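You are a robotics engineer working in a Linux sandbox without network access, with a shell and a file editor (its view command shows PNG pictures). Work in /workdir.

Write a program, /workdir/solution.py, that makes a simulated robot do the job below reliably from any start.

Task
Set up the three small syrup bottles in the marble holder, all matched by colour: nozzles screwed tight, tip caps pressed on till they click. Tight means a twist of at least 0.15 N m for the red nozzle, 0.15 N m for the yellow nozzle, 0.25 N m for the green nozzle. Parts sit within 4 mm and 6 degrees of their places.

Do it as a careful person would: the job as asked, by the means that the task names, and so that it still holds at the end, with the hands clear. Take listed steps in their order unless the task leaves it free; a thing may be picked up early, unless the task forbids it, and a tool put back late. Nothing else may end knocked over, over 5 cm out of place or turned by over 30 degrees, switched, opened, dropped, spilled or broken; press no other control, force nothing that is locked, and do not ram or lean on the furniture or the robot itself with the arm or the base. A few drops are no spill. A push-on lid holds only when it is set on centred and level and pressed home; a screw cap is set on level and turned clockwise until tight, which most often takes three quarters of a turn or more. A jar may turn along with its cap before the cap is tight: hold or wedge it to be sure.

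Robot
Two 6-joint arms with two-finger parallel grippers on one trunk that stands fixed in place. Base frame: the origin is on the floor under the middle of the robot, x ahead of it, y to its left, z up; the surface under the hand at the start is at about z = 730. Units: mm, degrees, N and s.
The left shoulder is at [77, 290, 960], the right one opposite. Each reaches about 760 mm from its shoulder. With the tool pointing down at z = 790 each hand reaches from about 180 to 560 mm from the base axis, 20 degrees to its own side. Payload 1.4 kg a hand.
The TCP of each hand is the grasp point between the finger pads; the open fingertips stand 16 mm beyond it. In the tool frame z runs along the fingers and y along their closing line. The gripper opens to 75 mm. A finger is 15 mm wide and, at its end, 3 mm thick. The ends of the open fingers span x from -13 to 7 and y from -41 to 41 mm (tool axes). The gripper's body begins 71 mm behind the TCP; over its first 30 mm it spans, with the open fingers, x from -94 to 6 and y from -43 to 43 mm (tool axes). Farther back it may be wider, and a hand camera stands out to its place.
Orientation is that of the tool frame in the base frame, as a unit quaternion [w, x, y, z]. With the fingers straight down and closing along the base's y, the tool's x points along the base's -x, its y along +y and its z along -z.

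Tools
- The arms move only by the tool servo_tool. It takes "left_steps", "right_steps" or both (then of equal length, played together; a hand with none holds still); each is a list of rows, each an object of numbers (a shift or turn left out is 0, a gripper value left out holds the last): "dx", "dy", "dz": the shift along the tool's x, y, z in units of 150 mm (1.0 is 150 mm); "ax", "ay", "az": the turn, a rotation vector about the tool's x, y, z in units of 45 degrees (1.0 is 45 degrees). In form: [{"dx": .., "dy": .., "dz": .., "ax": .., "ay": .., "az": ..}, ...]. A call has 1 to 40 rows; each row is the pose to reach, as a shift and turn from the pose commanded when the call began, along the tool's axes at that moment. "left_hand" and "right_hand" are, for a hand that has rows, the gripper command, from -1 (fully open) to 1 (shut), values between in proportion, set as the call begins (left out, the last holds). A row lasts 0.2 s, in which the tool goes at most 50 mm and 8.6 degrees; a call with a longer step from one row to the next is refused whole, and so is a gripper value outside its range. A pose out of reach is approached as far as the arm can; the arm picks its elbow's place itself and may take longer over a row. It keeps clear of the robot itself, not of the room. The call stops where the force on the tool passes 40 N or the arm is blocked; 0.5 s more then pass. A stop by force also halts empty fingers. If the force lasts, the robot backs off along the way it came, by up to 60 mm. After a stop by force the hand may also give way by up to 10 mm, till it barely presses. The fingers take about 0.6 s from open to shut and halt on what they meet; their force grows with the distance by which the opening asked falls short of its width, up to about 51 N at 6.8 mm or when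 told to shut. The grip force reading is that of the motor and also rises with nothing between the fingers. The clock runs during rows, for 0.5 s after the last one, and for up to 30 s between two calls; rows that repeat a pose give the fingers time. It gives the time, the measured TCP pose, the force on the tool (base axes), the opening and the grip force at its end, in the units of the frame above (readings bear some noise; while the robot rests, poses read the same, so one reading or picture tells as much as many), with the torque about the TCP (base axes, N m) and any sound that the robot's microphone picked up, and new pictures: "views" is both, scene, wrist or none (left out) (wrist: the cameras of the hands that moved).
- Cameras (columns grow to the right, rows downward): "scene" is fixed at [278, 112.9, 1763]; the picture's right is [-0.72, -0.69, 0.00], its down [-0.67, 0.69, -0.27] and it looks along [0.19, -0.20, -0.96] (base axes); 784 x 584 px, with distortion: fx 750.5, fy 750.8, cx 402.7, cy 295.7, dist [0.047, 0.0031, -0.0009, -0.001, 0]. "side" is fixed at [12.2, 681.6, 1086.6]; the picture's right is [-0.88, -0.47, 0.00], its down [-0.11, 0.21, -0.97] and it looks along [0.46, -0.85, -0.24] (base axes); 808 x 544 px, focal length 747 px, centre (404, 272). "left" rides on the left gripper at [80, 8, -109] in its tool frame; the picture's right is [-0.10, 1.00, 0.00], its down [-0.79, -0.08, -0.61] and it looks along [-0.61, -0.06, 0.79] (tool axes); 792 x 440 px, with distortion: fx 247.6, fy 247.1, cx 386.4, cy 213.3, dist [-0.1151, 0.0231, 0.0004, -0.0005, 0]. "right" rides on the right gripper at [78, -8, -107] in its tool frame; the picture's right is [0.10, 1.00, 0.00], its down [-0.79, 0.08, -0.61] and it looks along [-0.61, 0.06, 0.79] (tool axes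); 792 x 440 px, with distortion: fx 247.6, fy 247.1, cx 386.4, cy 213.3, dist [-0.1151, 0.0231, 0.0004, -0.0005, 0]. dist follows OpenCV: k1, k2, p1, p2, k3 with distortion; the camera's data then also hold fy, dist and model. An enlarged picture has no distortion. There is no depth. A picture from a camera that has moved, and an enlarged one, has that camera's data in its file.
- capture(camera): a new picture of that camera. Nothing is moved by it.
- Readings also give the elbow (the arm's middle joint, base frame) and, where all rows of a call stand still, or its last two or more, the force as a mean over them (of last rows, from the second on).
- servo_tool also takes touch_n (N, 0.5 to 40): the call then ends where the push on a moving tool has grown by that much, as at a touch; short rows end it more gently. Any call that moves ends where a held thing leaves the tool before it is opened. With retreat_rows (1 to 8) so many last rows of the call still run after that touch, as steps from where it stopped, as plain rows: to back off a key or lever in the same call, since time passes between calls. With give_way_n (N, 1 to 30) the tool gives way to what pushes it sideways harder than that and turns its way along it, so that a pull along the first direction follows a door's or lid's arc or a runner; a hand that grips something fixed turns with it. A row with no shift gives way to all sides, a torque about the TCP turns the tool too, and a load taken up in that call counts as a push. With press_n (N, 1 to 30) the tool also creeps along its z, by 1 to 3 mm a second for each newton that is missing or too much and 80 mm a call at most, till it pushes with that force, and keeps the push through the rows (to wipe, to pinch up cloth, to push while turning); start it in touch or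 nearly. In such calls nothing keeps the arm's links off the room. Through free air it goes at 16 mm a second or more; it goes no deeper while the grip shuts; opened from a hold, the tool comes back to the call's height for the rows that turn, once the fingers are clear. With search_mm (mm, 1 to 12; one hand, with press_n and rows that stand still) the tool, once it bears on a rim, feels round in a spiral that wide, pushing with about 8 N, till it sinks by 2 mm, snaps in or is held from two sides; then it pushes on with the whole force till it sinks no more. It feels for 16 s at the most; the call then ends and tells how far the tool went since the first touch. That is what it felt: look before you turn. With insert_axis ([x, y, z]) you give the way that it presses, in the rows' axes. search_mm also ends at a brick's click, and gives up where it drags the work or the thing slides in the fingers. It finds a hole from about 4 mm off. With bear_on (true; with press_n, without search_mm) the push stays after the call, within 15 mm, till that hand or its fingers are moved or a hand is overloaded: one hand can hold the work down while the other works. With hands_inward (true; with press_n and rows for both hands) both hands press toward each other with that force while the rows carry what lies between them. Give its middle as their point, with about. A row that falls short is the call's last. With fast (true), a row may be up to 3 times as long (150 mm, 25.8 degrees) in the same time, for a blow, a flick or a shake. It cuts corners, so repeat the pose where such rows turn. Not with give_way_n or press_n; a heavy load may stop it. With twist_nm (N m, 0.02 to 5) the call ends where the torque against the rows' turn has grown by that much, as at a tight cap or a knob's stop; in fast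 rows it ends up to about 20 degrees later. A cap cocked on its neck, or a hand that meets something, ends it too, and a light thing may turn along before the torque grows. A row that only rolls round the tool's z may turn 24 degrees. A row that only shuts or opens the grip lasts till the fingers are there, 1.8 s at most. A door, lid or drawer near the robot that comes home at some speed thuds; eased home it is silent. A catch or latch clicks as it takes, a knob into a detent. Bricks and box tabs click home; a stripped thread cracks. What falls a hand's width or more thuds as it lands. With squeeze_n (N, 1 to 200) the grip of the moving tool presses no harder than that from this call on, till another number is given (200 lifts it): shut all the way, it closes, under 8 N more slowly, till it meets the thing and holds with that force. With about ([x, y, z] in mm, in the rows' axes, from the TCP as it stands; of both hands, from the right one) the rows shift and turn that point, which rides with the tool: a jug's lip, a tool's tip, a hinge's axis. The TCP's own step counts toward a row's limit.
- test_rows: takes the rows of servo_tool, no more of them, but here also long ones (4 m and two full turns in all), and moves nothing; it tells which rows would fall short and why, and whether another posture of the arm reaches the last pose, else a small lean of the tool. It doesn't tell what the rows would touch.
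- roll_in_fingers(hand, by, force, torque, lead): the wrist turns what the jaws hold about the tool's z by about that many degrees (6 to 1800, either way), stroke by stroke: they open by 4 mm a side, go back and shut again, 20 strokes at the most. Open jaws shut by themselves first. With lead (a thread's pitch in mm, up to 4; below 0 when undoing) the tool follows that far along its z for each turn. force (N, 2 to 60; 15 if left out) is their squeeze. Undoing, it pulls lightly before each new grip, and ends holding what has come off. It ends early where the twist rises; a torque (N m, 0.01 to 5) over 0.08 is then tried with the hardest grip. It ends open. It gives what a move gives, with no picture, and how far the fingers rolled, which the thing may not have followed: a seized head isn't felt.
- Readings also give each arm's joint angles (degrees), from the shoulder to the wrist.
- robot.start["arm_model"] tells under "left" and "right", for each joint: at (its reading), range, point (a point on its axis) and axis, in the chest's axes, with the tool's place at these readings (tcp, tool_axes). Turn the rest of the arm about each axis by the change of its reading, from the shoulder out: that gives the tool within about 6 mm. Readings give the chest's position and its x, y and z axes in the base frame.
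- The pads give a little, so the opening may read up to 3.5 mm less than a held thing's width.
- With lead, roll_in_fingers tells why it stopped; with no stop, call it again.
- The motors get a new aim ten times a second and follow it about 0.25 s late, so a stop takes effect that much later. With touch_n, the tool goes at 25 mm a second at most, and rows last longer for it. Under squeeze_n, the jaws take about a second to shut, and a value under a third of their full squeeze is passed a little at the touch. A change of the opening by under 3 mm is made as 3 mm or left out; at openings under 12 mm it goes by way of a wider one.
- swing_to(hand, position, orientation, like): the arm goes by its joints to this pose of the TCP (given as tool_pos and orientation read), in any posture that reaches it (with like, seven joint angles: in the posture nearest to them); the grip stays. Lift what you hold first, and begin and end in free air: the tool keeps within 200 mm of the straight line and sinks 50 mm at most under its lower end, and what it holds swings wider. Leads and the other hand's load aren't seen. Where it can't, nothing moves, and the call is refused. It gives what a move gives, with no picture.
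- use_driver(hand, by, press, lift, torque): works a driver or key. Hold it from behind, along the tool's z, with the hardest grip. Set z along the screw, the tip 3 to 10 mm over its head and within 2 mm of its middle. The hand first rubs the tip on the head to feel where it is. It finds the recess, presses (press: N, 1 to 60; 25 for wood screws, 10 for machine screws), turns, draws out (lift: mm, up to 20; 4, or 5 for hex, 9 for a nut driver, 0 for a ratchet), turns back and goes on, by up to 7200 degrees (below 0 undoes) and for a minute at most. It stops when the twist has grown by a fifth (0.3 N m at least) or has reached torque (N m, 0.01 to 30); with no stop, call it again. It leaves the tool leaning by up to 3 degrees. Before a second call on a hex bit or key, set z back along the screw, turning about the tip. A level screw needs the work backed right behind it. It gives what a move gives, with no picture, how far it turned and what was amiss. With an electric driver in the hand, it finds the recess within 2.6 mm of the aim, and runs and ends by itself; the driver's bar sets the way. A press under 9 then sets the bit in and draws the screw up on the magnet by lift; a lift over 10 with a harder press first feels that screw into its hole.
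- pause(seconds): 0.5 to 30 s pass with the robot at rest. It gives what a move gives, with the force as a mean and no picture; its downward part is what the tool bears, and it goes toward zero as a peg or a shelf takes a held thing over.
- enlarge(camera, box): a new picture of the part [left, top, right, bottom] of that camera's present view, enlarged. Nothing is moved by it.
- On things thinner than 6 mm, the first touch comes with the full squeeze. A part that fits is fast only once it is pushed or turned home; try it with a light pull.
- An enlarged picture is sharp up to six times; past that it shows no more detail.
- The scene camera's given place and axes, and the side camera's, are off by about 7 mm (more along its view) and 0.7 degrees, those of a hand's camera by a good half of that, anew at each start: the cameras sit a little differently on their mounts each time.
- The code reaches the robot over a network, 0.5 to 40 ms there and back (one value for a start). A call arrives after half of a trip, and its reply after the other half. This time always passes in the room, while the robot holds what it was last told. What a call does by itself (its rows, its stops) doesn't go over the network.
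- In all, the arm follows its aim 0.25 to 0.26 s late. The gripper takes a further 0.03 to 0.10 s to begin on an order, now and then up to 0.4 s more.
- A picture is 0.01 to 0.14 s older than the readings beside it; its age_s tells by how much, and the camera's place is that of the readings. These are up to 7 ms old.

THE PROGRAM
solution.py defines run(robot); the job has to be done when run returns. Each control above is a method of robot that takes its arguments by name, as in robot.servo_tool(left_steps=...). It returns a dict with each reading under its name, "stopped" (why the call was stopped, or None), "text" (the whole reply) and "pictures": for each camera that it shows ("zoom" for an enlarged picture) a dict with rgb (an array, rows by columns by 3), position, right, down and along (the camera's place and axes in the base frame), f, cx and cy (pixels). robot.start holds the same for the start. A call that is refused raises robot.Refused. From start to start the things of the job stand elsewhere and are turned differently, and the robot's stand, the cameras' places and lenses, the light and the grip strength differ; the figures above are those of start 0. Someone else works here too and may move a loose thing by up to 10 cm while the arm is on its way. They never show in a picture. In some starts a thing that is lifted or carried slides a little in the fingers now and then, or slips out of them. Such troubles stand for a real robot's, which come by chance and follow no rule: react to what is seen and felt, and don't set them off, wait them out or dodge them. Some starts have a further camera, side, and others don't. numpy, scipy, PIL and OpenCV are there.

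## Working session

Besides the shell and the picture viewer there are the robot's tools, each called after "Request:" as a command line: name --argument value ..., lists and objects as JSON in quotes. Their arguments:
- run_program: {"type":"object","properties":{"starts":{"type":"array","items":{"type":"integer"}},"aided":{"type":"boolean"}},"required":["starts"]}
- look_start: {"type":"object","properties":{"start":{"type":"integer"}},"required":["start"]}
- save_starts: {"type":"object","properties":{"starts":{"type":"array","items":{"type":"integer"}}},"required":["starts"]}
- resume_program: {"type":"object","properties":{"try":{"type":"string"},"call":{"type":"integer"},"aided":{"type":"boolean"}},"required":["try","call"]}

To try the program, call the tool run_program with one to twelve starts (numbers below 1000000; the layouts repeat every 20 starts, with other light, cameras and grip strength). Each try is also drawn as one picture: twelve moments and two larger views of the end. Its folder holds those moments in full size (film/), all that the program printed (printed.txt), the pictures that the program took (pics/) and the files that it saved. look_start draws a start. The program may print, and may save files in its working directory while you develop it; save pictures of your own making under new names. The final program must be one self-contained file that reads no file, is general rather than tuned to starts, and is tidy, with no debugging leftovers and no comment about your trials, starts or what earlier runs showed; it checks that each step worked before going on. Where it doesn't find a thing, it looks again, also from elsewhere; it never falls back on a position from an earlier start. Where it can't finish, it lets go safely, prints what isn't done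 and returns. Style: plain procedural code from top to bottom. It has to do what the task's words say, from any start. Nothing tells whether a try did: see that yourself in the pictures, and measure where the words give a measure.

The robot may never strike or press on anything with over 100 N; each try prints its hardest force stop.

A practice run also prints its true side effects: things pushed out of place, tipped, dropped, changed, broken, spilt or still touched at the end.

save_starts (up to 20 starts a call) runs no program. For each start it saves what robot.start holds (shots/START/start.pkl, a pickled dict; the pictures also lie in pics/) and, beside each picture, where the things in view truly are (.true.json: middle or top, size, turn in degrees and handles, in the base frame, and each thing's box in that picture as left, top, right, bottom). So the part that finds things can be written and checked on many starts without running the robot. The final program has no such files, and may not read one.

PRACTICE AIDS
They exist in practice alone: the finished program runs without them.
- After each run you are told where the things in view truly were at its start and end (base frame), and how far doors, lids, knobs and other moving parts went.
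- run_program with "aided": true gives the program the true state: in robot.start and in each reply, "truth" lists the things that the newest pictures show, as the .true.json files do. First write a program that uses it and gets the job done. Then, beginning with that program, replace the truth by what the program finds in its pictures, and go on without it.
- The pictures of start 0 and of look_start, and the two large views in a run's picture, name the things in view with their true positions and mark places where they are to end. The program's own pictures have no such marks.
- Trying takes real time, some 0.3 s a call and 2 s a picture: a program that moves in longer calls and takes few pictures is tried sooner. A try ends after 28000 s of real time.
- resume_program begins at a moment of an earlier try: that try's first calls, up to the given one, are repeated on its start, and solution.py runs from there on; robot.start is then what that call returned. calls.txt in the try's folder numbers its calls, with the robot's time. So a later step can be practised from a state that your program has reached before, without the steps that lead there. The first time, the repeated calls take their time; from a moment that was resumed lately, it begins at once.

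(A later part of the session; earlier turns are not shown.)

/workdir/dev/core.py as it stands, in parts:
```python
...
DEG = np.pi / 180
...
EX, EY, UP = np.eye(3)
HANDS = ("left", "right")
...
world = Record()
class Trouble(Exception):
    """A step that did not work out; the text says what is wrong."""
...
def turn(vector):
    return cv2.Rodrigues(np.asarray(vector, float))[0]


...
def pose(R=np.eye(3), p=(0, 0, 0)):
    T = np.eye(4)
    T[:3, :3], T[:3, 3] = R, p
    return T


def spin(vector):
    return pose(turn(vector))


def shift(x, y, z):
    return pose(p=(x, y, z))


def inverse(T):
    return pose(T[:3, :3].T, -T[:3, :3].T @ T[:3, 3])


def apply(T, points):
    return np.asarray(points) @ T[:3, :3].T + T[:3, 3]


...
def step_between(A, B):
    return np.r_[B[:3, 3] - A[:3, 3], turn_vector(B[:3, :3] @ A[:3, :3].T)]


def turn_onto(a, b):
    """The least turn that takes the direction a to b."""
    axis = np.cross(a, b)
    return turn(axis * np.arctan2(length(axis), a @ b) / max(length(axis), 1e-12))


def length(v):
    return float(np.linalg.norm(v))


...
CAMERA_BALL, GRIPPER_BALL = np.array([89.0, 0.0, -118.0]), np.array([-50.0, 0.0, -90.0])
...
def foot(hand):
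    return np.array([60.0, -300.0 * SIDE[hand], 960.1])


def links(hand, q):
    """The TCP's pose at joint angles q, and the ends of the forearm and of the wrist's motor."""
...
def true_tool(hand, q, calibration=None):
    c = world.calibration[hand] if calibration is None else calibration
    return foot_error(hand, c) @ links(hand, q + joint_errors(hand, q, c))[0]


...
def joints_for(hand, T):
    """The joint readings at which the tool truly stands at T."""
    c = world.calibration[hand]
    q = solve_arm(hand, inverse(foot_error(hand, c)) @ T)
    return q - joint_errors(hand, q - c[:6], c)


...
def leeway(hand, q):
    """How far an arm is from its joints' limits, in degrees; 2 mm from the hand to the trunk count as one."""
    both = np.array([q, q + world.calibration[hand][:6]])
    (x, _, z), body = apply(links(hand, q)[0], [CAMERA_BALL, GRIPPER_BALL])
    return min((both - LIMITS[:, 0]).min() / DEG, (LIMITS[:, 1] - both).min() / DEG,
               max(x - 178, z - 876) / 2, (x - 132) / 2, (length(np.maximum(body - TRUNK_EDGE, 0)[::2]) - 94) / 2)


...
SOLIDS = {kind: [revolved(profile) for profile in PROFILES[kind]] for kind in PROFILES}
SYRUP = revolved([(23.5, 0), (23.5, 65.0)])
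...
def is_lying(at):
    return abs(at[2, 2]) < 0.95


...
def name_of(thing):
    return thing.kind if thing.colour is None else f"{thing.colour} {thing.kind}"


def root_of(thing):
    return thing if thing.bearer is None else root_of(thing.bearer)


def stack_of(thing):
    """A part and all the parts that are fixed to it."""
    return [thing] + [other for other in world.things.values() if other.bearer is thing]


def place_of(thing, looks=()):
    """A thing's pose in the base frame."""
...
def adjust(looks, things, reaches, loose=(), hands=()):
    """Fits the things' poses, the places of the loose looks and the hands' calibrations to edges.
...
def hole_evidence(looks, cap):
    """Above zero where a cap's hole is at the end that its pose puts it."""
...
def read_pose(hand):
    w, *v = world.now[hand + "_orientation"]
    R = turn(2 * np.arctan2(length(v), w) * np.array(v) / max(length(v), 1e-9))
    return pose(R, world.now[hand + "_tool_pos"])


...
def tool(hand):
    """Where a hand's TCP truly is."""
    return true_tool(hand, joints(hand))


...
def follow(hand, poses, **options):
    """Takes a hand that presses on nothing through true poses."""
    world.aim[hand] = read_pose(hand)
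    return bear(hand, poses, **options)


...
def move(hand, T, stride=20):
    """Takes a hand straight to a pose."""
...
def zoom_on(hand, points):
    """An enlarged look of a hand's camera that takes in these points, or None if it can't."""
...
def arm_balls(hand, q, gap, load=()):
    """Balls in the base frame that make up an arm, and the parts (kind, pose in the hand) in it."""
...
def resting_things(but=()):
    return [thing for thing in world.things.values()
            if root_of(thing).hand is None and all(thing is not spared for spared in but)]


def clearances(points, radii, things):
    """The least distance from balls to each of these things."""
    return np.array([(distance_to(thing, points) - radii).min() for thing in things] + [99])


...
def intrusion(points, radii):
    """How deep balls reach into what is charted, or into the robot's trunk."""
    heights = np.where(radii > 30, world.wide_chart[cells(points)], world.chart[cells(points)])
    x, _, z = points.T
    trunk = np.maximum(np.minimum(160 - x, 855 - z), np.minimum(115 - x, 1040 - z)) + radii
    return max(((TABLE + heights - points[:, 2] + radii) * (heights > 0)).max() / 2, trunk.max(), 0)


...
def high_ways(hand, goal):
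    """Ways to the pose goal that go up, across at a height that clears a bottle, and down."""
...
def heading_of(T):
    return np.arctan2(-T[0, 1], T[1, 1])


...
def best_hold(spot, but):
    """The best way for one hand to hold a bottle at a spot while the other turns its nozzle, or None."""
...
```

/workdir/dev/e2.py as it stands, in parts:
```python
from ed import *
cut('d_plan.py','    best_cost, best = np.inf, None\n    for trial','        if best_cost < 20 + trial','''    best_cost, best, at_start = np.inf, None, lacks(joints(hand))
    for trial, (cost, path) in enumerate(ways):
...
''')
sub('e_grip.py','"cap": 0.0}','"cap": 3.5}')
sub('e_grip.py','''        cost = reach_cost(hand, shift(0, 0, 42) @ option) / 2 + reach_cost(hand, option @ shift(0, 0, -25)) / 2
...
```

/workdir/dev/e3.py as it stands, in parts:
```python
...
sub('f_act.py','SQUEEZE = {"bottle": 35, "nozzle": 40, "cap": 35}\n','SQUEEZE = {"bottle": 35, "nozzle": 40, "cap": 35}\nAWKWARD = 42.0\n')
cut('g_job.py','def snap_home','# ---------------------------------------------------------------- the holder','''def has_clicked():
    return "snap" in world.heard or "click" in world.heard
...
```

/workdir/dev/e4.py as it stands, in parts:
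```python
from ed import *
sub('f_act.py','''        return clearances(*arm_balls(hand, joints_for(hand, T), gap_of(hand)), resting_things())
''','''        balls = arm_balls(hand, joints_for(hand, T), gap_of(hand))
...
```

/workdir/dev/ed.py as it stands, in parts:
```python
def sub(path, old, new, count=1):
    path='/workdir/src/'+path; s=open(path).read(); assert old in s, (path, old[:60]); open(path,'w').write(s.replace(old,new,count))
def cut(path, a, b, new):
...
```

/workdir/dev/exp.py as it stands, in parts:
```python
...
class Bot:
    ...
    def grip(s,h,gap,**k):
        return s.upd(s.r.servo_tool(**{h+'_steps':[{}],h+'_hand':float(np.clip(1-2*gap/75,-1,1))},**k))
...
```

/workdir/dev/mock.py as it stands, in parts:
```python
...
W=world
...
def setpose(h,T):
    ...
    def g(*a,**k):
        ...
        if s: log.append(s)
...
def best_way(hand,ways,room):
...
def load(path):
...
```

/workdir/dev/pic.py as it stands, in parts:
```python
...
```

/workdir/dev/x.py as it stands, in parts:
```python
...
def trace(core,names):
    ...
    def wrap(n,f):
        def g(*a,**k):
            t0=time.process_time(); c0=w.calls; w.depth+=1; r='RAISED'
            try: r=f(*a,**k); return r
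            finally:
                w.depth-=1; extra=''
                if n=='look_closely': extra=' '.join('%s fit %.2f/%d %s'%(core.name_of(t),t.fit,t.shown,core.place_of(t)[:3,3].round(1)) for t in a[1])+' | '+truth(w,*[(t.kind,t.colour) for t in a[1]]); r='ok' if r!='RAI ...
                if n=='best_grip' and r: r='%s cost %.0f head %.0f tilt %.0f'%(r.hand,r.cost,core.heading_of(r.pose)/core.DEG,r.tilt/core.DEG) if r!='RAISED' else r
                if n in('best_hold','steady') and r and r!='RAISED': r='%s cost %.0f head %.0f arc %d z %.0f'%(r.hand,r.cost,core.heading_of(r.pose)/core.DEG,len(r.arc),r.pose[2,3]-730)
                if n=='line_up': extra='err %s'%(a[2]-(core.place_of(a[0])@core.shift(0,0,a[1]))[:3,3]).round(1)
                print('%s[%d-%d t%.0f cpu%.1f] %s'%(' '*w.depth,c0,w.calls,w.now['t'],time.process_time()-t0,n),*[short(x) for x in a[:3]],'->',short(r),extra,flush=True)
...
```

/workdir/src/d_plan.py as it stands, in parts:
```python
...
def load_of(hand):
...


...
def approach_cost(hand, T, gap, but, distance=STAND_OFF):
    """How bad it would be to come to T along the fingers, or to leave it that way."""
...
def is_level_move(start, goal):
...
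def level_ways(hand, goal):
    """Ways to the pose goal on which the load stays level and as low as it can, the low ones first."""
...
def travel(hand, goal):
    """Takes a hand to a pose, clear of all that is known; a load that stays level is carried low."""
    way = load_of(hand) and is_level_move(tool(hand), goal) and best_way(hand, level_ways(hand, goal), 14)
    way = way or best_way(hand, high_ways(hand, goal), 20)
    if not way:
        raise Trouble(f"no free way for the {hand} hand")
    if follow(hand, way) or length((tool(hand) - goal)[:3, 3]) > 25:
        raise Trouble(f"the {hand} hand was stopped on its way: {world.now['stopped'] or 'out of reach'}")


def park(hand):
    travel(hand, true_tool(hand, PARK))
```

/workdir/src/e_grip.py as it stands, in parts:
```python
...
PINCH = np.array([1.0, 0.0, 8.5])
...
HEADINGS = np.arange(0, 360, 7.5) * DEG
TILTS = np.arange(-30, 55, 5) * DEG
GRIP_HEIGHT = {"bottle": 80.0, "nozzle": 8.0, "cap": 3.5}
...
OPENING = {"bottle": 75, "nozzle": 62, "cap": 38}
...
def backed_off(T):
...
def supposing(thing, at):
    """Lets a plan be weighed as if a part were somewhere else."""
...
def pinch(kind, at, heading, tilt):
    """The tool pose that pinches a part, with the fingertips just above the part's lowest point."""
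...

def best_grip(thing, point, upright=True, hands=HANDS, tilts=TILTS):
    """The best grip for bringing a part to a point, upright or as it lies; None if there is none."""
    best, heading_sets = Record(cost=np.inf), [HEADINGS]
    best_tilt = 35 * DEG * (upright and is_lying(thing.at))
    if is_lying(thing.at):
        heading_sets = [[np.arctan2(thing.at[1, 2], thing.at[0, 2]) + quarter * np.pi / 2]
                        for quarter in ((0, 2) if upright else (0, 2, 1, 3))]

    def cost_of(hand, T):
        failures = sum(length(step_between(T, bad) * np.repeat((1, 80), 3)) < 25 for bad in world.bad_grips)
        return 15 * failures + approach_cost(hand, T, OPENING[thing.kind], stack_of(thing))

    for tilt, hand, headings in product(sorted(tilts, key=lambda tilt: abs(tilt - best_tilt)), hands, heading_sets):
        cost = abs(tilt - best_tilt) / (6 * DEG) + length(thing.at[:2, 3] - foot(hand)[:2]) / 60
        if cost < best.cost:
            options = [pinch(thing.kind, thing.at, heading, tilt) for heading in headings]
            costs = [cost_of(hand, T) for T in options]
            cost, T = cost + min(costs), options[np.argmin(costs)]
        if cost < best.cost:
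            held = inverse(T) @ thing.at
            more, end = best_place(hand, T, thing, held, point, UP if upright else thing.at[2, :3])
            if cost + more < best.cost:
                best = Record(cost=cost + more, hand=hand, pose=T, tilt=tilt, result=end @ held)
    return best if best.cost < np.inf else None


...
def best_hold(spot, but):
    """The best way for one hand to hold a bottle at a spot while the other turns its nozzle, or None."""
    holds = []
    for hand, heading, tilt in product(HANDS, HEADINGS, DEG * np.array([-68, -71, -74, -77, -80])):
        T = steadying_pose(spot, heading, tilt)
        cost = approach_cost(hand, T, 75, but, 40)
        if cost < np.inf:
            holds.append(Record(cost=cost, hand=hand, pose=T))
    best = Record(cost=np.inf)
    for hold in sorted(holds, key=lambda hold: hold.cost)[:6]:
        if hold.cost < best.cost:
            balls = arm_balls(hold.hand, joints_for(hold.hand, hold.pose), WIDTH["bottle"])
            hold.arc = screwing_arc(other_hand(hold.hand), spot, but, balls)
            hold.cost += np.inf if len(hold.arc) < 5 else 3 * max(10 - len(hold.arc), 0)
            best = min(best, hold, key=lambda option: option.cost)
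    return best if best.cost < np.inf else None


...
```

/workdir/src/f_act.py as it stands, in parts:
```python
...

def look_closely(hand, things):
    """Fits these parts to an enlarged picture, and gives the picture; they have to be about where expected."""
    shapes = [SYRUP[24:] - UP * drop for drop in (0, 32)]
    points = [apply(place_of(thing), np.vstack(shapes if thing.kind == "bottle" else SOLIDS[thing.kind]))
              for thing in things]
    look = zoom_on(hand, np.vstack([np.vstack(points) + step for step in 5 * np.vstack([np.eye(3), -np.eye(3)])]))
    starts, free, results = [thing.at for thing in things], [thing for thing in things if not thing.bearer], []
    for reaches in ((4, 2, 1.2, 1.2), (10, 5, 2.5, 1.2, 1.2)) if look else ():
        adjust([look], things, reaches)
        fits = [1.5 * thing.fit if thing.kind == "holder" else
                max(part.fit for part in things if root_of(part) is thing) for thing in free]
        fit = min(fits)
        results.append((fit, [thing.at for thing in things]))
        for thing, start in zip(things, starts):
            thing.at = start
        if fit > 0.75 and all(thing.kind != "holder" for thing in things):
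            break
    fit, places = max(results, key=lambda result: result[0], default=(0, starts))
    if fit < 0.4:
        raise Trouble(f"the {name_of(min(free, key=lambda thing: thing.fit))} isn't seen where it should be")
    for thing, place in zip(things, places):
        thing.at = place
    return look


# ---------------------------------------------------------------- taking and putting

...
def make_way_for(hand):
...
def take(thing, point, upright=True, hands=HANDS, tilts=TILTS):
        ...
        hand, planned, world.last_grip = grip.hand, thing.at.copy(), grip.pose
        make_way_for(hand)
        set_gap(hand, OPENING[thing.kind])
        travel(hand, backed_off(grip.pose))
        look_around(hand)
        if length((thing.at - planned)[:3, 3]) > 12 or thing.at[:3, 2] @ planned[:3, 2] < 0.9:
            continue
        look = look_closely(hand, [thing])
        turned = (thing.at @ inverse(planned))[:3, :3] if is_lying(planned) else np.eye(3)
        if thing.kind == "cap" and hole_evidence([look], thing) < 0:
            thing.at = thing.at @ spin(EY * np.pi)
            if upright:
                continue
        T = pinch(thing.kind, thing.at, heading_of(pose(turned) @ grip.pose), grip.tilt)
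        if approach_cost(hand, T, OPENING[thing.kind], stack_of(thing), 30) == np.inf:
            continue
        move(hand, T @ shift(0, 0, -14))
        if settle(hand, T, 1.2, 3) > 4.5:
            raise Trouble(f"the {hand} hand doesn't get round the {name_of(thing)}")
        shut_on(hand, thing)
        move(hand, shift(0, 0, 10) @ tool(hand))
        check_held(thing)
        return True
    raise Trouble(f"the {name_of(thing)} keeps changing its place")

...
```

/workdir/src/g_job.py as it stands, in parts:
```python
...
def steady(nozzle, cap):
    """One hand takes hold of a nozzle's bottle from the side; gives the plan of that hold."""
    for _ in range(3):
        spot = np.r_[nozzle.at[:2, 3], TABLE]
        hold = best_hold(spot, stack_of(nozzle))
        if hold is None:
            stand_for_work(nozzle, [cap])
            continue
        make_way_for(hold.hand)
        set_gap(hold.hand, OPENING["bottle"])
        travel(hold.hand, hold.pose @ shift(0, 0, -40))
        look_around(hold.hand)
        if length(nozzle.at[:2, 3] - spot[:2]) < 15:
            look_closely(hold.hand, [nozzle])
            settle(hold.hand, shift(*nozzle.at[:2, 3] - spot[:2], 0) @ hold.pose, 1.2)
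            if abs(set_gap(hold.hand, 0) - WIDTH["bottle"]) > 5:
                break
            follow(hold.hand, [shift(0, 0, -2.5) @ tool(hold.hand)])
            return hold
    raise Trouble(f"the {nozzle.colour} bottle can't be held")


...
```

View /workdir/dev/v1.png

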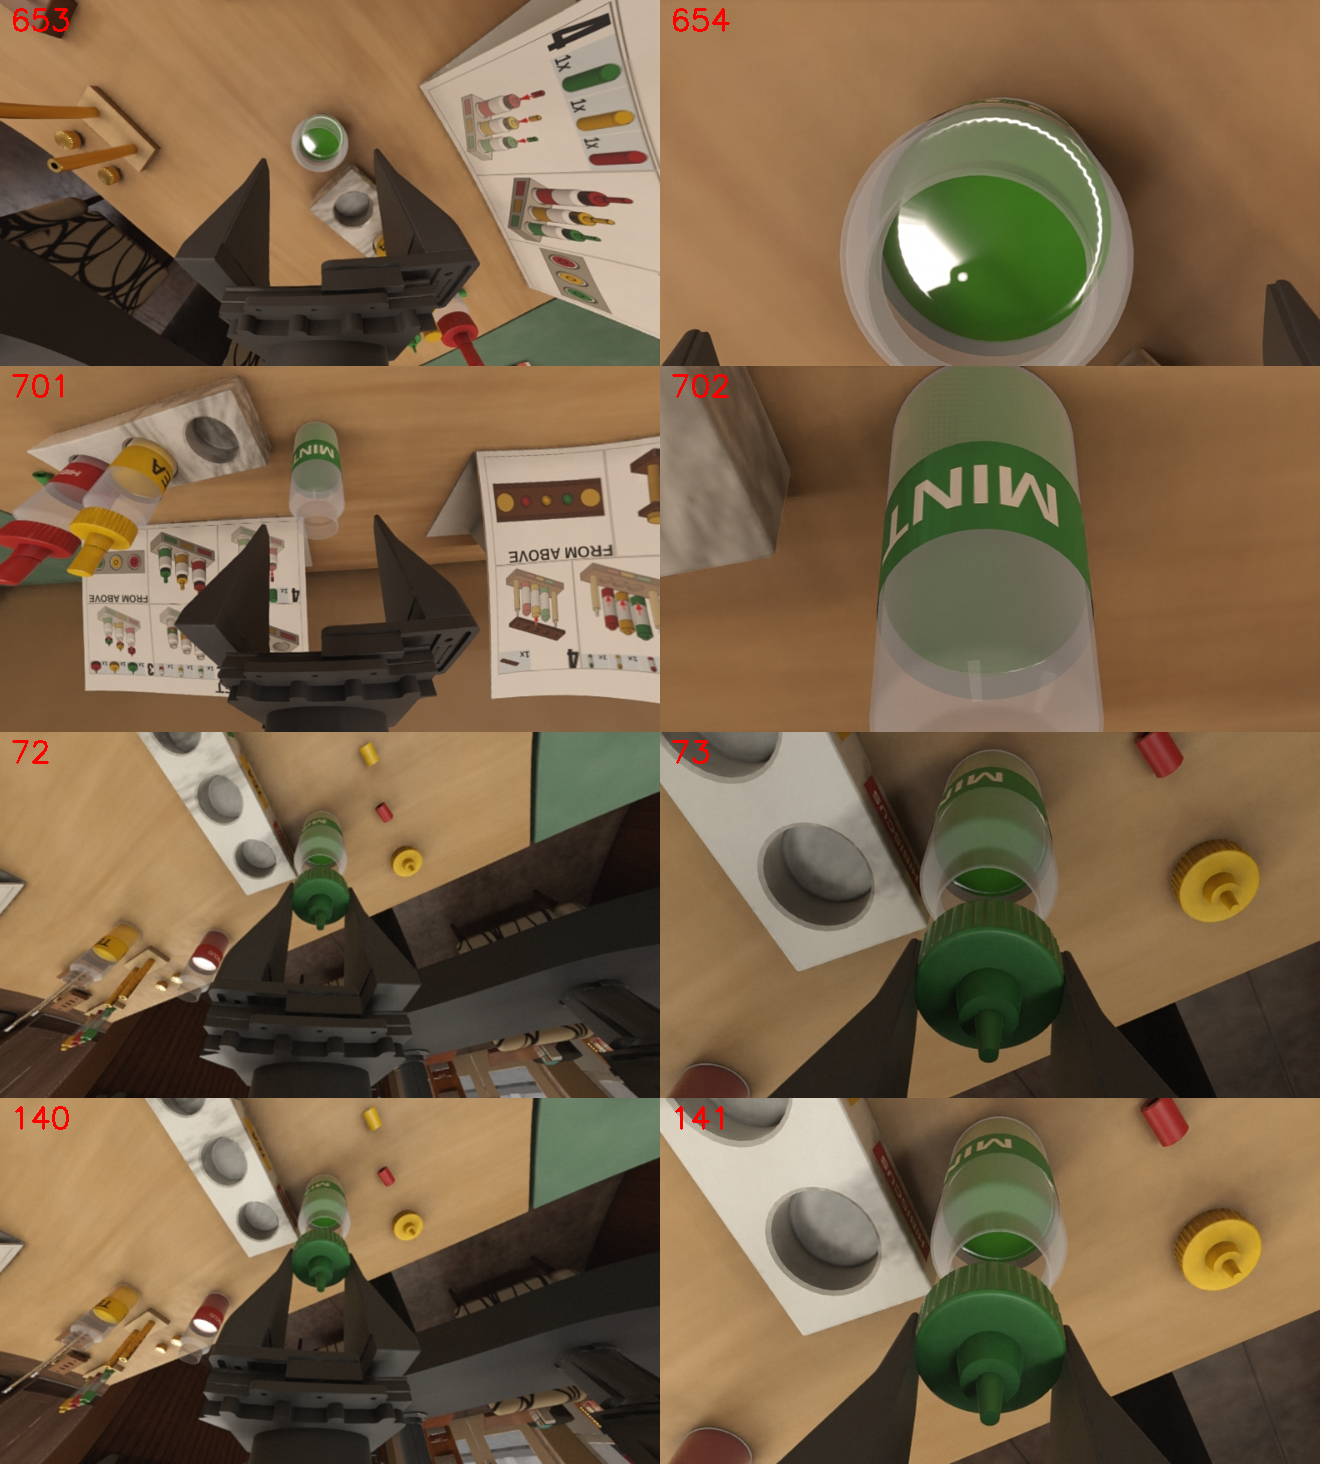

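```bash
cd /workdir/dev; grep -n checkpoint ../runs/031_start6/log.txt | head -12; cat > t44.py <<'E'
import mock
from mock import *
load('../runs/031_start6/c8.pkl')
nz=W.things['nozzle','yellow']; print(nz.at[:3,3])
for h in HANDS: setpose(h,links(h,PARK)[0])
hold=best_hold(np.r_[nz.at[:2,3],TABLE],stack_of(nz)); print(hold.hand,heading_of(hold.pose)/DEG,hold.cost)
way=best_way(hold.hand,high_ways(hold.hand,hold.pose@shift(0,0,-40)),20); print(len(way))
s=read_pose('right')
for k,T in enumerate(way):
    q=joints_for('right',T); L,ch=links('right',q)
    print(k,L[:3,3].round(),(q/DEG).round(),'turn %.0f'%(length(step_between(s,L)[3:])/DEG),'lee %.0f'%leeway('right',q),'cam',apply(L,CAMERA_BALL).round(),'body',apply(L,GRIPPER_BALL).round(),ch.round().tolist())
E
timeout 200 python t44.py | cut -c1-250; sed -n 497,504p ../runs/031_start6/calls.txt
```

```text
5:checkpoint c1 call 32
24:checkpoint c2 call 73
30:checkpoint c3 call 122
56:checkpoint c4 call 212
99:checkpoint c5 call 340
139:checkpoint c6 call 405
153:checkpoint c7 call 439
178:checkpoint c8 call 496
185:checkpoint c9 call 503
190:checkpoint c10 call 546
196:checkpoint c11 call 551
201:checkpoint c12 call 594
[383.09  99.02 840.52]
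right 165.0 22.320187137074974
52
0 [ 282. -454.  969.] [-30.   5. 101.  71.  90. -30.] turn 0 lee 17 cam [ 188. -451. 1083.] body [ 328. -451. 1061.] [[112.0, -330.0, 1281.0], [315.0, -447.0, 1211.0], [319.0, -449.0, 1137.0], [379.0, -484.0, 1141.0]]
1 [ 282. -454.  974.] [-30.   5. 100.  72.  90. -30.] turn 0 lee 16 cam [ 188. -451. 1088.] body [ 328. -451. 1066.] [[111.0, -329.0, 1281.0], [315.0, -448.0, 1216.0], [319.0, -449.0, 1142.0], [379.0, -484.0, 1146.0]]
2 [ 283. -454.  981.] [-30.   5.  99.  73.  90. -30.] turn 0 lee 15 cam [ 188. -451. 1095.] body [ 328. -452. 1073.] [[110.0, -329.0, 1281.0], [316.0, -448.0, 1223.0], [319.0, -450.0, 1149.0], [380.0, -485.0, 1153.0]]
3 [ 285. -453.  988.] [-29.   5.  97.  75.  90. -30.] turn 1 lee 13 cam [ 191. -451. 1102.] body [ 331. -449. 1080.] [[110.0, -328.0, 1282.0], [319.0, -445.0, 1230.0], [322.0, -447.0, 1156.0], [383.0, -481.0, 1159.0]]
4 [ 290. -452.  994.] [-28.   6.  95.  76.  91. -31.] turn 4 lee 12 cam [ 197. -452. 1109.] body [ 336. -445. 1085.] [[112.0, -328.0, 1282.0], [324.0, -440.0, 1235.0], [328.0, -442.0, 1161.0], [390.0, -475.0, 1165.0]]
5 [ 297. -450.  997.] [-26.   7.  93.  77.  93. -32.] turn 7 lee 11 cam [ 205. -452. 1113.] body [ 344. -438. 1088.] [[116.0, -327.0, 1281.0], [333.0, -432.0, 1238.0], [336.0, -434.0, 1164.0], [399.0, -465.0, 1167.0]]
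6 [ 307. -446.  998.] [-23.   8.  92.  77.  94. -34.] turn 12 lee 11 cam [ 218. -452. 1115.] body [ 355. -429. 1087.] [[123.0, -327.0, 1280.0], [344.0, -421.0, 1237.0], [348.0, -423.0, 1163.0], [412.0, -450.0, 1166.0]]
7 [ 320. -441.  995.] [-20.  10.  91.  76.  97. -36.] turn 18 lee 12 cam [ 234. -451. 1115.] body [ 367. -416. 1083.] [[131.0, -326.0, 1279.0], [358.0, -407.0, 1233.0], [361.0, -408.0, 1159.0], [427.0, -431.0, 1162.0]]
8 [ 333. -434.  993.] [-16.  11.  90.  76.  99. -38.] turn 24 lee 12 cam [ 250. -448. 1115.] body [ 379. -401. 1079.] [[140.0, -323.0, 1278.0], [371.0, -390.0, 1228.0], [374.0, -391.0, 1154.0], [441.0, -411.0, 1157.0]]
9 [ 346. -427.  991.] [-13.  13.  90.  75. 101. -40.] turn 29 lee 13 cam [ 267. -443. 1115.] body [ 390. -386. 1074.] [[149.0, -320.0, 1276.0], [382.0, -373.0, 1224.0], [385.0, -374.0, 1150.0], [453.0, -389.0, 1153.0]]
10 [ 359. -417.  989.] [ -9.  14.  89.  75. 103. -42.] turn 35 lee 13 cam [ 284. -437. 1114.] body [ 401. -370. 1070.] [[157.0, -316.0, 1274.0], [393.0, -355.0, 1219.0], [396.0, -355.0, 1145.0], [465.0, -367.0, 1148.0]]
11 [ 372. -407.  987.] [ -6.  16.  88.  74. 106. -44.] turn 41 lee 14 cam [ 301. -428. 1115.] body [ 411. -353. 1065.] [[166.0, -311.0, 1272.0], [402.0, -335.0, 1214.0], [405.0, -336.0, 1140.0], [475.0, -343.0, 1142.0]]
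12 [ 385. -395.  985.] [ -2.  17.  87.  73. 108. -47.] turn 47 lee 15 cam [ 318. -418. 1115.] body [ 419. -335. 1061.] [[174.0, -305.0, 1270.0], [410.0, -315.0, 1209.0], [413.0, -315.0, 1135.0], [483.0, -318.0, 1137.0]]
13 [ 398. -382.  983.] [  1.  19.  86.  73. 110. -49.] turn 53 lee 15 cam [ 334. -406. 1115.] body [ 427. -316. 1056.] [[181.0, -298.0, 1268.0], [417.0, -294.0, 1203.0], [420.0, -294.0, 1129.0], [490.0, -293.0, 1132.0]]
14 [ 410. -368.  982.] [  4.  20.  86.  72. 112. -51.] turn 59 lee 16 cam [ 350. -391. 1115.] body [ 433. -296. 1051.] [[188.0, -290.0, 1265.0], [423.0, -272.0, 1198.0], [425.0, -272.0, 1124.0], [495.0, -266.0, 1126.0]]
15 [ 421. -352.  980.] [  8.  22.  85.  71. 115. -53.] turn 64 lee 17 cam [ 365. -375. 1115.] body [ 439. -275. 1047.] [[194.0, -281.0, 1263.0], [427.0, -249.0, 1192.0], [429.0, -249.0, 1118.0], [498.0, -239.0, 1120.0]]
16 [ 432. -335.  979.] [ 11.  23.  84.  71. 117. -55.] turn 70 lee 17 cam [ 380. -357. 1116.] body [ 443. -254. 1042.] [[200.0, -272.0, 1260.0], [429.0, -226.0, 1186.0], [431.0, -226.0, 1112.0], [500.0, -212.0, 1114.0]]
17 [ 441. -316.  978.] [ 15.  25.  83.  70. 119. -57.] turn 76 lee 18 cam [ 392. -337. 1116.] body [ 446. -232. 1037.] [[205.0, -262.0, 1256.0], [430.0, -202.0, 1180.0], [432.0, -202.0, 1106.0], [500.0, -184.0, 1108.0]]
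18 [ 450. -296.  976.] [ 18.  26.  82.  70. 121. -59.] turn 82 lee 18 cam [ 404. -316. 1116.] body [ 447. -210. 1032.] [[209.0, -251.0, 1253.0], [429.0, -178.0, 1174.0], [431.0, -178.0, 1100.0], [498.0, -156.0, 1102.0]]
19 [ 457. -275.  975.] [ 22.  28.  82.  69. 123. -61.] turn 87 lee 19 cam [ 414. -293. 1116.] body [ 447. -187. 1027.] [[213.0, -239.0, 1250.0], [427.0, -154.0, 1167.0], [429.0, -154.0, 1093.0], [494.0, -128.0, 1095.0]]
20 [ 463. -253.  974.] [ 25.  30.  81.  68. 126. -63.] turn 93 lee 20 cam [ 422. -268. 1115.] body [ 445. -164. 1022.] [[215.0, -227.0, 1246.0], [423.0, -130.0, 1161.0], [424.0, -129.0, 1087.0], [488.0, -100.0, 1088.0]]
21 [ 468. -230.  973.] [ 29.  31.  80.  68. 128. -65.] turn 99 lee 20 cam [ 428. -242. 1115.] body [ 442. -141. 1017.] [[216.0, -215.0, 1242.0], [417.0, -106.0, 1154.0], [418.0, -105.0, 1080.0], [480.0, -72.0, 1082.0]]
22 [ 471. -206.  972.] [ 32.  33.  79.  67. 130. -67.] turn 104 lee 21 cam [ 432. -215. 1114.] body [ 437. -117. 1011.] [[216.0, -202.0, 1238.0], [409.0, -82.0, 1147.0], [411.0, -81.0, 1073.0], [470.0, -44.0, 1075.0]]
23 [ 472. -181.  971.] [ 35.  34.  78.  67. 132. -69.] turn 110 lee 21 cam [ 434. -186. 1114.] body [ 431.  -94. 1006.] [[216.0, -189.0, 1234.0], [400.0, -58.0, 1140.0], [401.0, -57.0, 1066.0], [458.0, -17.0, 1067.0]]
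24 [ 472. -156.  970.] [ 39.  36.  78.  66. 135. -71.] turn 115 lee 22 cam [ 434. -158. 1112.] body [ 423.  -71. 1001.] [[214.0, -176.0, 1230.0], [389.0, -35.0, 1133.0], [390.0, -34.0, 1059.0], [444.0, 10.0, 1060.0]]
25 [ 469. -130.  968.] [ 42.  37.  77.  65. 137. -73.] turn 121 lee 23 cam [ 431. -128. 1111.] body [414. -48. 995.] [[211.0, -163.0, 1225.0], [376.0, -12.0, 1126.0], [377.0, -11.0, 1052.0], [429.0, 36.0, 1053.0]]
26 [ 465. -104.  967.] [ 46.  39.  76.  65. 139. -75.] turn 126 lee 23 cam [ 425.  -98. 1109.] body [402. -25. 990.] [[207.0, -149.0, 1221.0], [362.0, 10.0, 1118.0], [362.0, 11.0, 1044.0], [411.0, 61.0, 1045.0]]
27 [459. -77. 966.] [ 49.  40.  75.  64. 141. -78.] turn 132 lee 23 cam [ 417.  -68. 1108.] body [390.  -3. 984.] [[201.0, -136.0, 1216.0], [346.0, 31.0, 1111.0], [346.0, 32.0, 1037.0], [392.0, 85.0, 1037.0]]
28 [451. -51. 965.] [ 53.  42.  74.  63. 143. -80.] turn 137 lee 21 cam [ 406.  -38. 1105.] body [375.  18. 979.] [[195.0, -123.0, 1211.0], [328.0, 52.0, 1103.0], [328.0, 52.0, 1029.0], [371.0, 108.0, 1030.0]]
29 [440. -24. 963.] [ 56.  43.  74.  63. 146. -82.] turn 142 lee 19 cam [ 393.   -9. 1103.] body [359.  39. 973.] [[187.0, -111.0, 1206.0], [309.0, 71.0, 1095.0], [309.0, 71.0, 1021.0], [348.0, 129.0, 1022.0]]
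30 [428.   2. 962.] [ 60.  45.  73.  62. 148. -84.] turn 147 lee 16 cam [ 377.   20. 1100.] body [342.  59. 968.] [[178.0, -98.0, 1201.0], [289.0, 89.0, 1087.0], [289.0, 89.0, 1013.0], [324.0, 149.0, 1013.0]]
31 [413.  27. 960.] [ 63.  46.  72.  62. 150. -86.] turn 153 lee 14 cam [ 358.   48. 1096.] body [323.  77. 962.] [[169.0, -87.0, 1195.0], [267.0, 105.0, 1079.0], [267.0, 106.0, 1005.0], [298.0, 168.0, 1005.0]]
32 [397.  52. 959.] [ 66.  48.  71.  61. 152. -88.] turn 158 lee 12 cam [ 337.   75. 1092.] body [303.  95. 956.] [[158.0, -76.0, 1190.0], [243.0, 121.0, 1071.0], [243.0, 121.0, 997.0], [271.0, 185.0, 997.0]]
33 [382.  72. 955.] [ 69.  49.  71.  60. 154. -90.] turn 162 lee 10 cam [ 319.   95. 1086.] body [286. 109. 949.] [[149.0, -66.0, 1184.0], [224.0, 132.0, 1062.0], [224.0, 132.0, 988.0], [249.0, 197.0, 988.0]]
34 [370.  86. 949.] [ 71.  51.  71.  59. 156. -91.] turn 164 lee 9 cam [ 304.  110. 1079.] body [272. 118. 941.] [[142.0, -58.0, 1179.0], [209.0, 140.0, 1052.0], [209.0, 140.0, 978.0], [232.0, 206.0, 978.0]]
35 [361.  95. 941.] [ 73.  52.  71.  58. 156. -92.] turn 166 lee 8 cam [ 293.  120. 1070.] body [263. 124. 931.] [[138.0, -52.0, 1174.0], [199.0, 145.0, 1041.0], [199.0, 145.0, 967.0], [220.0, 212.0, 967.0]]
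36 [357. 100. 933.] [ 73.  53.  71.  56. 157. -92.] turn 167 lee 7 cam [ 288.  124. 1062.] body [258. 127. 923.] [[136.0, -47.0, 1169.0], [194.0, 148.0, 1032.0], [194.0, 147.0, 958.0], [214.0, 214.0, 958.0]]
37 [357. 100. 926.] [ 73.  54.  72.  55. 157. -92.] turn 167 lee 7 cam [ 288.  124. 1054.] body [258. 127. 916.] [[136.0, -44.0, 1166.0], [194.0, 148.0, 1025.0], [194.0, 147.0, 951.0], [214.0, 214.0, 951.0]]
38 [357. 100. 921.] [ 73.  54.  72.  54. 157. -92.] turn 167 lee 7 cam [ 288.  124. 1050.] body [258. 127. 911.] [[137.0, -43.0, 1164.0], [194.0, 148.0, 1020.0], [193.0, 147.0, 946.0], [214.0, 214.0, 946.0]]
39 [357. 100. 919.] [ 73.  54.  72.  54. 157. -92.] turn 167 lee 7 cam [ 288.  124. 1047.] body [258. 127. 908.] [[137.0, -42.0, 1163.0], [194.0, 148.0, 1018.0], [193.0, 147.0, 944.0], [213.0, 214.0, 944.0]]
40 [357. 100. 917.] [ 73.  54.  72.  54. 157. -92.] turn 167 lee 7 cam [ 288.  124. 1045.] body [258. 127. 906.] [[137.0, -41.0, 1162.0], [194.0, 148.0, 1016.0], [193.0, 147.0, 942.0], [213.0, 214.0, 941.0]]
41 [357. 100. 912.] [ 73.  55.  72.  53. 157. -92.] turn 167 lee 7 cam [ 287.  125. 1040.] body [258. 128. 901.] [[138.0, -39.0, 1159.0], [194.0, 148.0, 1011.0], [193.0, 147.0, 937.0], [213.0, 215.0, 936.0]]
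42 [357. 100. 905.] [ 73.  56.  73.  52. 157. -92.] turn 167 lee 7 cam [ 287.  125. 1033.] body [258. 128. 894.] [[139.0, -36.0, 1156.0], [194.0, 148.0, 1004.0], [193.0, 148.0, 930.0], [213.0, 215.0, 929.0]]
43 [357. 100. 895.] [ 73.  57.  73.  51. 157. -92.] turn 167 lee 7 cam [ 287.  125. 1023.] body [258. 128. 884.] [[140.0, -32.0, 1150.0], [194.0, 148.0, 994.0], [193.0, 148.0, 920.0], [213.0, 215.0, 919.0]]
44 [357. 101. 883.] [ 73.  58.  73.  49. 157. -92.] turn 167 lee 7 cam [ 287.  125. 1011.] body [258. 128. 872.] [[141.0, -28.0, 1144.0], [193.0, 149.0, 982.0], [193.0, 148.0, 908.0], [213.0, 215.0, 907.0]]
45 [357. 101. 871.] [ 73.  60.  73.  48. 157. -92.] turn 167 lee 6 cam [287. 125. 999.] body [258. 129. 860.] [[142.0, -23.0, 1137.0], [193.0, 149.0, 970.0], [193.0, 148.0, 896.0], [213.0, 215.0, 895.0]]
46 [357. 101. 859.] [ 73.  61.  73.  46. 157. -92.] turn 167 lee 5 cam [287. 126. 987.] body [258. 129. 848.] [[144.0, -18.0, 1129.0], [193.0, 149.0, 958.0], [193.0, 148.0, 884.0], [213.0, 216.0, 883.0]]
47 [357. 101. 847.] [ 73.  63.  73.  45. 157. -92.] turn 167 lee 5 cam [287. 126. 975.] body [258. 129. 836.] [[145.0, -14.0, 1122.0], [193.0, 149.0, 946.0], [193.0, 149.0, 872.0], [213.0, 216.0, 871.0]]
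48 [356. 101. 837.] [ 73.  64.  73.  44. 157. -92.] turn 167 lee 5 cam [287. 126. 965.] body [258. 129. 827.] [[146.0, -11.0, 1115.0], [193.0, 149.0, 936.0], [193.0, 149.0, 862.0], [213.0, 216.0, 861.0]]
49 [356. 101. 830.] [ 74.  65.  73.  43. 157. -92.] turn 167 lee 5 cam [287. 126. 958.] body [258. 129. 819.] [[146.0, -8.0, 1111.0], [193.0, 149.0, 929.0], [193.0, 149.0, 855.0], [213.0, 216.0, 854.0]]
50 [356. 101. 825.] [ 74.  66.  72.  42. 157. -92.] turn 167 lee 5 cam [287. 126. 953.] body [258. 129. 815.] [[147.0, -7.0, 1107.0], [193.0, 150.0, 924.0], [193.0, 149.0, 850.0], [213.0, 216.0, 849.0]]
51 [356. 101. 823.] [ 74.  66.  72.  42. 157. -92.] turn 167 lee 5 cam [287. 126. 951.] body [258. 129. 812.] [[147.0, -6.0, 1106.0], [193.0, 150.0, 922.0], [193.0, 149.0, 848.0], [213.0, 216.0, 847.0]]
497 773.5 s test_rows
498 779.2 s servo_tool
499 780.1 s servo_tool
500 780.2 s test_rows
501 780.4 s test_rows
502 787.5 s servo_tool
503 791.0 s servo_tool
504 791.7 s servo_tool
```

```bash
cd /workdir/dev; cat > e5.py <<'E'
from ed import *
cut('f_act.py','def look_closely','# ---------------------------------------------------------------- taking','''def refit(look, things):
    """Fits a part, with those that it bears, from several starts, and gives the best fit."""
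    thing, results = things[0], []
    start, narrow, wide = thing.at, (4, 2, 1.2, 1.2), (10, 5, 2.5, 1.2, 1.2)
    offsets = [] if thing.hand else [5 * EX, -5 * EX, 5 * EY, -5 * EY]
    for offset, reaches in [(0 * UP, narrow), (0 * UP, wide)] + [(offset, narrow) for offset in offsets]:
        thing.at = shift(*offset) @ start
        adjust([look], things, reaches)
        results.append((max(part.fit for part in things) - length(offset) / 60, thing.at))
        if results[-1][0] > 0.75 and thing.kind != "holder":
            break
    fit, place = max(results, key=lambda result: result[0])
    thing.fit, thing.at = fit, place if fit > (0.27 if thing.kind == "holder" else 0.4) else start
    return thing.at is place


def look_closely(hand, things):
    """Fits these parts to an enlarged picture, and gives the picture; they have to be about where expected."""
    shapes = [SYRUP[24:] - UP * drop for drop in (0, 32)]
    points = [apply(place_of(thing), np.vstack(shapes if thing.kind == "bottle" else SOLIDS[thing.kind]))
              for thing in things]
    look = zoom_on(hand, np.vstack([np.vstack(points) + step for step in 5 * np.vstack([np.eye(3), -np.eye(3)])]))
    for thing in things:
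        if not (thing.bearer or look and refit(look, [part for part in things if root_of(part) is thing])):
            raise Trouble(f"the {name_of(thing)} isn't seen where it should be")
    return look


''')
# grips
sub('e_grip.py','''def best_grip(thing, point, upright=True, hands=HANDS, tilts=TILTS):''','''def failures_at(T):
    return sum(length(step_between(T, bad) * np.repeat((1, 80), 3)) < 25 for bad in world.bad_grips)


def pinches(thing, tilt, upright):
    """Sets of pinches of a part, each with a cost; one of a set is as good as another for turning the part.

    A lying part that only has to be moved may be taken askew and by its near end.
    """
    if not is_lying(thing.at):
        return [(0, [pinch(thing.kind, thing.at, heading, tilt) for heading in HEADINGS])]
    along = np.arctan2(thing.at[1, 2], thing.at[0, 2])
    if upright:
        return [(0, [pinch(thing.kind, thing.at, along + angle, tilt)]) for angle in (0, np.pi)]
    middle, sets = thing.at @ shift(0, 0, -GRIP_HEIGHT[thing.kind]), []
    for quarter, skew, short in product(range(4), (0, -10, 10, -20, 20, -30, 30), (0, 4, 8)):
        heading = along + (90 * quarter + skew) * DEG
        if skew == short == 0 or tilt > 40 * DEG and np.cos(heading) > 0.5:
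            T = shift(*turn(UP * heading) @ EX * -short) @ pinch(thing.kind, middle, heading, tilt)
            sets.append((abs(skew) / 2 + 3 * short, [T]))
    return sets


def best_grip(thing, point, upright=True, hands=HANDS, tilts=TILTS):''')
cut('e_grip.py','    best, heading_sets = Record','        if cost < best.cost:\n            held','''    best, best_tilt = Record(cost=np.inf), 35 * DEG * (upright and is_lying(thing.at))

    def cost_of(hand, T):
        label_hidden = thing.kind == "bottle" and length((apply(backed_off(T), CAMERA_BALL) - T[:3, 3])[:2]) < 60
        return 15 * failures_at(T) + 40 * label_hidden + approach_cost(hand, T, OPENING[thing.kind], stack_of(thing))

    ways = [(extra + abs(tilt - best_tilt) / (6 * DEG) + length(thing.at[:2, 3] - foot(hand)[:2]) / 60, hand, options)
            for tilt in tilts for extra, options in pinches(thing, tilt, upright) for hand in hands]
    for cost, hand, options in sorted(ways, key=lambda way: way[0]):
        if cost < best.cost:
            costs = [cost_of(hand, T) for T in options]
            cost, T = cost + min(costs), options[np.argmin(costs)]
''')
sub('e_grip.py','hand=hand, pose=T, tilt=tilt, result','hand=hand, pose=T, result')
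sub('e_grip.py','''            holds.append(Record(cost=cost, hand=hand, pose=T))''','''            holds.append(Record(cost=cost + 15 * failures_at(T), hand=hand, pose=T))''')
sub('g_job.py','''        make_way_for(hold.hand)
''','''        world.last_grip = hold.pose
        make_way_for(hold.hand)
''')
cut('f_act.py','        turned = (thing.at @ inverse(planned))','        move(hand, T @ shift(0, 0, -14))','''        T = pose(turn_onto(planned[:3, 2], thing.at[:3, 2]), thing.at[:3, 3]) @ shift(*-planned[:3, 3]) @ grip.pose
        if thing.kind == "cap" and hole_evidence([look], thing) < 0:
            thing.at = thing.at @ spin(EY * np.pi)
            if upright:
                continue
        if approach_cost(hand, T, OPENING[thing.kind], stack_of(thing), 30) == np.inf:
            continue
''')
cut('d_plan.py','    way = load_of(hand) and is_level','def park','''    for _ in range(2):
        way = load_of(hand) and is_level_move(tool(hand), goal) and best_way(hand, level_ways(hand, goal), 14)
        way = way or best_way(hand, high_ways(hand, goal), 20)
        if not way:
            break
        if follow(hand, way):
            raise Trouble(f"the {hand} hand was stopped on its way: {world.now['stopped']}")
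        if length((tool(hand) - goal)[:3, 3]) < 25:
            return
    raise Trouble(f"no free way for the {hand} hand")


''')
E
python e5.py; sh build.sh; sed -i "s#core.heading_of(r.pose)/core.DEG,r.tilt/core.DEG)#core.heading_of(r.pose)/core.DEG,-np.arcsin(r.pose[2,0])/core.DEG)#" x.py
cat > t45.py <<'E'
import mock
from mock import *
load('w3.pkl')
cap=W.things['cap','green']; print(cap.at[:3,3],cap.at[:3,2],W.calibration['right'][6:9])
for dx in (-10,-5,0,3,6):
    with supposing(cap,shift(dx,0,0)@cap.at):
        t0=time.process_time(); g=best_grip(cap,np.array([420,-200,737.]),False)
        print(dx,g and (g.cost,heading_of(g.pose)/DEG,-np.arcsin(g.pose[2,0])/DEG,joints_for(g.hand,g.pose)/DEG,(apply(g.pose,PINCH)-cap.at[:3,3])),time.process_time()-t0)
import pickle
s=pickle.load(open('../shots/3/start.pkl','rb')); print([ (j['range']) for j in s['arm_model']['right']['joints']] if 'joints' in s['arm_model']['right'] else s['arm_model']['right'])
E
timeout 200 python t45.py | cut -c1-900
```

```text
[ 735.57 -108.56  735.62] [ 1.   -0.09 -0.  ] [-14.82   2.03   3.99]
-10 None 0.12066012799999998
-5 None 0.12502525400000003
0 None 0.113606294
3 None 0.11070349199999996
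6 None 0.11731216099999997
{'at': [-32.21, 26.02, 0.0, 78.84, 74.5, 90.55, -31.95], 'range': [[-148.0, 173.0], [-88.0, 118.0], [0.0, 0.0], [2.0, 175.0], [-88.0, 88.0], [2.0, 178.0], [-118.0, 118.0]], 'point': [[60.0, -300.0, -40.9], [76.9, -310.6, 0.0], [76.9, -310.6, 0.0], [174.9, -372.4, 237.2], [388.3, -506.8, 232.4], [422.4, -528.3, 158.9], [389.2, -507.7, 123.1]], 'axis': [[0.0, 0.0, 1.0], [0.533, 0.8461, 0.0], [0.0, 0.0, 0.0], [0.533, 0.8461, 0.0], [0.533, 0.8461, 0.0], [-0.8461, 0.5329, -0.0112], [0.0044, -0.0141, -0.9999]], 'slides': [False, False, False, False, False, False, False], 'tcp': [345.7, -509.4, -8.1], 'tool_axes': [[-1.0, 0.0046, -0.0044], [0.0046, 0.9999, -0.0141], [0.0044, -0.0141, -0.9999]]}
```

```bash
cd /workdir/dev; cat > t45.py <<'E'
import mock
from mock import *
load('w3.pkl')
cap=W.things['cap','green']; print(W.calibration['right'][:6]/DEG,W.calibration['right'][6:12])
for tilt in (45,50,55):
  for head in (5,15,25):
    for short in (8,20,35):
      for roll in (0,):
        T=shift(*turn(UP*head*DEG)@EX*-short)@pinch('cap',cap.at@shift(0,0,-3.5),head*DEG,tilt*DEG)
        q=joints_for('right',T); p,r=arm_balls('right',q,38)
        print(tilt,head,short,(q/DEG).round(),'lee %.0f'%leeway('right',q),'table %.0f'%((p[:,2]-r)[r>0].min()-TABLE),'intr %.0f'%intrusion(p,r),clearances(p,r,resting_things([cap])).min().round(),'err',length((true_tool('right',q)-T)[:3,3]).__round__(1))
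E
timeout 200 python t45.py | cut -c1-200
```

```text
[ 0.13  0.03  0.15 -4.94 -0.03 -5.87] [-14.82   2.03   3.99  -0.01   0.01   0.  ]
45 5 8 [17. 91. 14. 35. 98. 15.] lee -10 table 19 intr -0 22.0 err 30.3
45 5 20 [17. 91. 14. 35. 98. 15.] lee -10 table 19 intr -0 23.0 err 18.6
45 5 35 [17. 91. 14. 35. 99. 15.] lee -10 table 18 intr -0 23.0 err 4.0
45 15 8 [15. 91. 14. 34. 90.  6.] lee -10 table 19 intr -0 22.0 err 27.8
45 15 20 [15. 91. 14. 34. 90.  6.] lee -10 table 19 intr -0 21.0 err 15.9
45 15 35 [15. 91. 14. 34. 90.  6.] lee -10 table 18 intr -0 21.0 err 0.9
45 25 8 [14. 91. 14. 34. 82. -2.] lee -10 table 19 intr -0 32.0 err 29.9
45 25 20 [13. 91. 14. 34. 82. -2.] lee -10 table 19 intr -0 33.0 err 18.2
45 25 35 [13. 91. 14. 34. 81. -2.] lee -10 table 18 intr -0 34.0 err 3.5
50 5 8 [17. 93. 14. 28. 99. 14.] lee -10 table 6 intr -0 31.0 err 13.6
50 5 20 [17. 93. 14. 28. 99. 14.] lee -10 table 5 intr -0 31.0 err 1.9
50 5 35 [ 18.  80.  39.  15. 100.  14.] lee 15 table 5 intr -0 20.0 err 0.0
50 15 8 [15. 93. 14. 27. 90.  6.] lee -10 table 5 intr -0 31.0 err 10.9
50 15 20 [15. 89. 21. 23. 90.  6.] lee -3 table 5 intr -0 29.0 err 0.0
50 15 35 [15. 79. 42. 12. 90.  6.] lee 18 table 5 intr -0 15.0 err 0.0
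50 25 8 [13. 93. 14. 28. 81. -1.] lee -10 table 5 intr -0 41.0 err 13.2
50 25 20 [13. 93. 14. 28. 81. -1.] lee -10 table 5 intr -0 42.0 err 1.5
50 25 35 [13. 80. 40. 14. 81. -2.] lee 16 table 5 intr -0 32.0 err 0.0
55 5 8 [ 17.  90.  22.  17. 100.  13.] lee -2 table -9 intr -0 34.0 err 0.0
55 5 20 [ 18.  82.  39.   8. 100.  14.] lee 15 table -9 intr -0 29.0 err 0.0
55 5 35 [ 18.  76.  51.   2. 101.  14.] lee 27 table -9 intr -0 19.0 err 0.0
55 15 8 [15. 87. 28. 13. 90.  6.] lee 4 table -9 intr -0 40.0 err 0.0
55 15 20 [15. 81. 42.  6. 90.  6.] lee 18 table -9 intr -0 28.0 err 0.0
55 15 35 [15. 75. 54. -0. 90.  6.] lee 30 table -9 intr -0 13.0 err 0.0
55 25 8 [13. 90. 23. 16. 80. -1.] lee -1 table -9 intr -0 50.0 err 0.0
55 25 20 [13. 82. 40.  8. 80. -1.] lee 16 table -9 intr -0 42.0 err 0.0
55 25 35 [13. 76. 52.  1. 80. -1.] lee 28 table -9 intr -0 31.0 err 0.0
```

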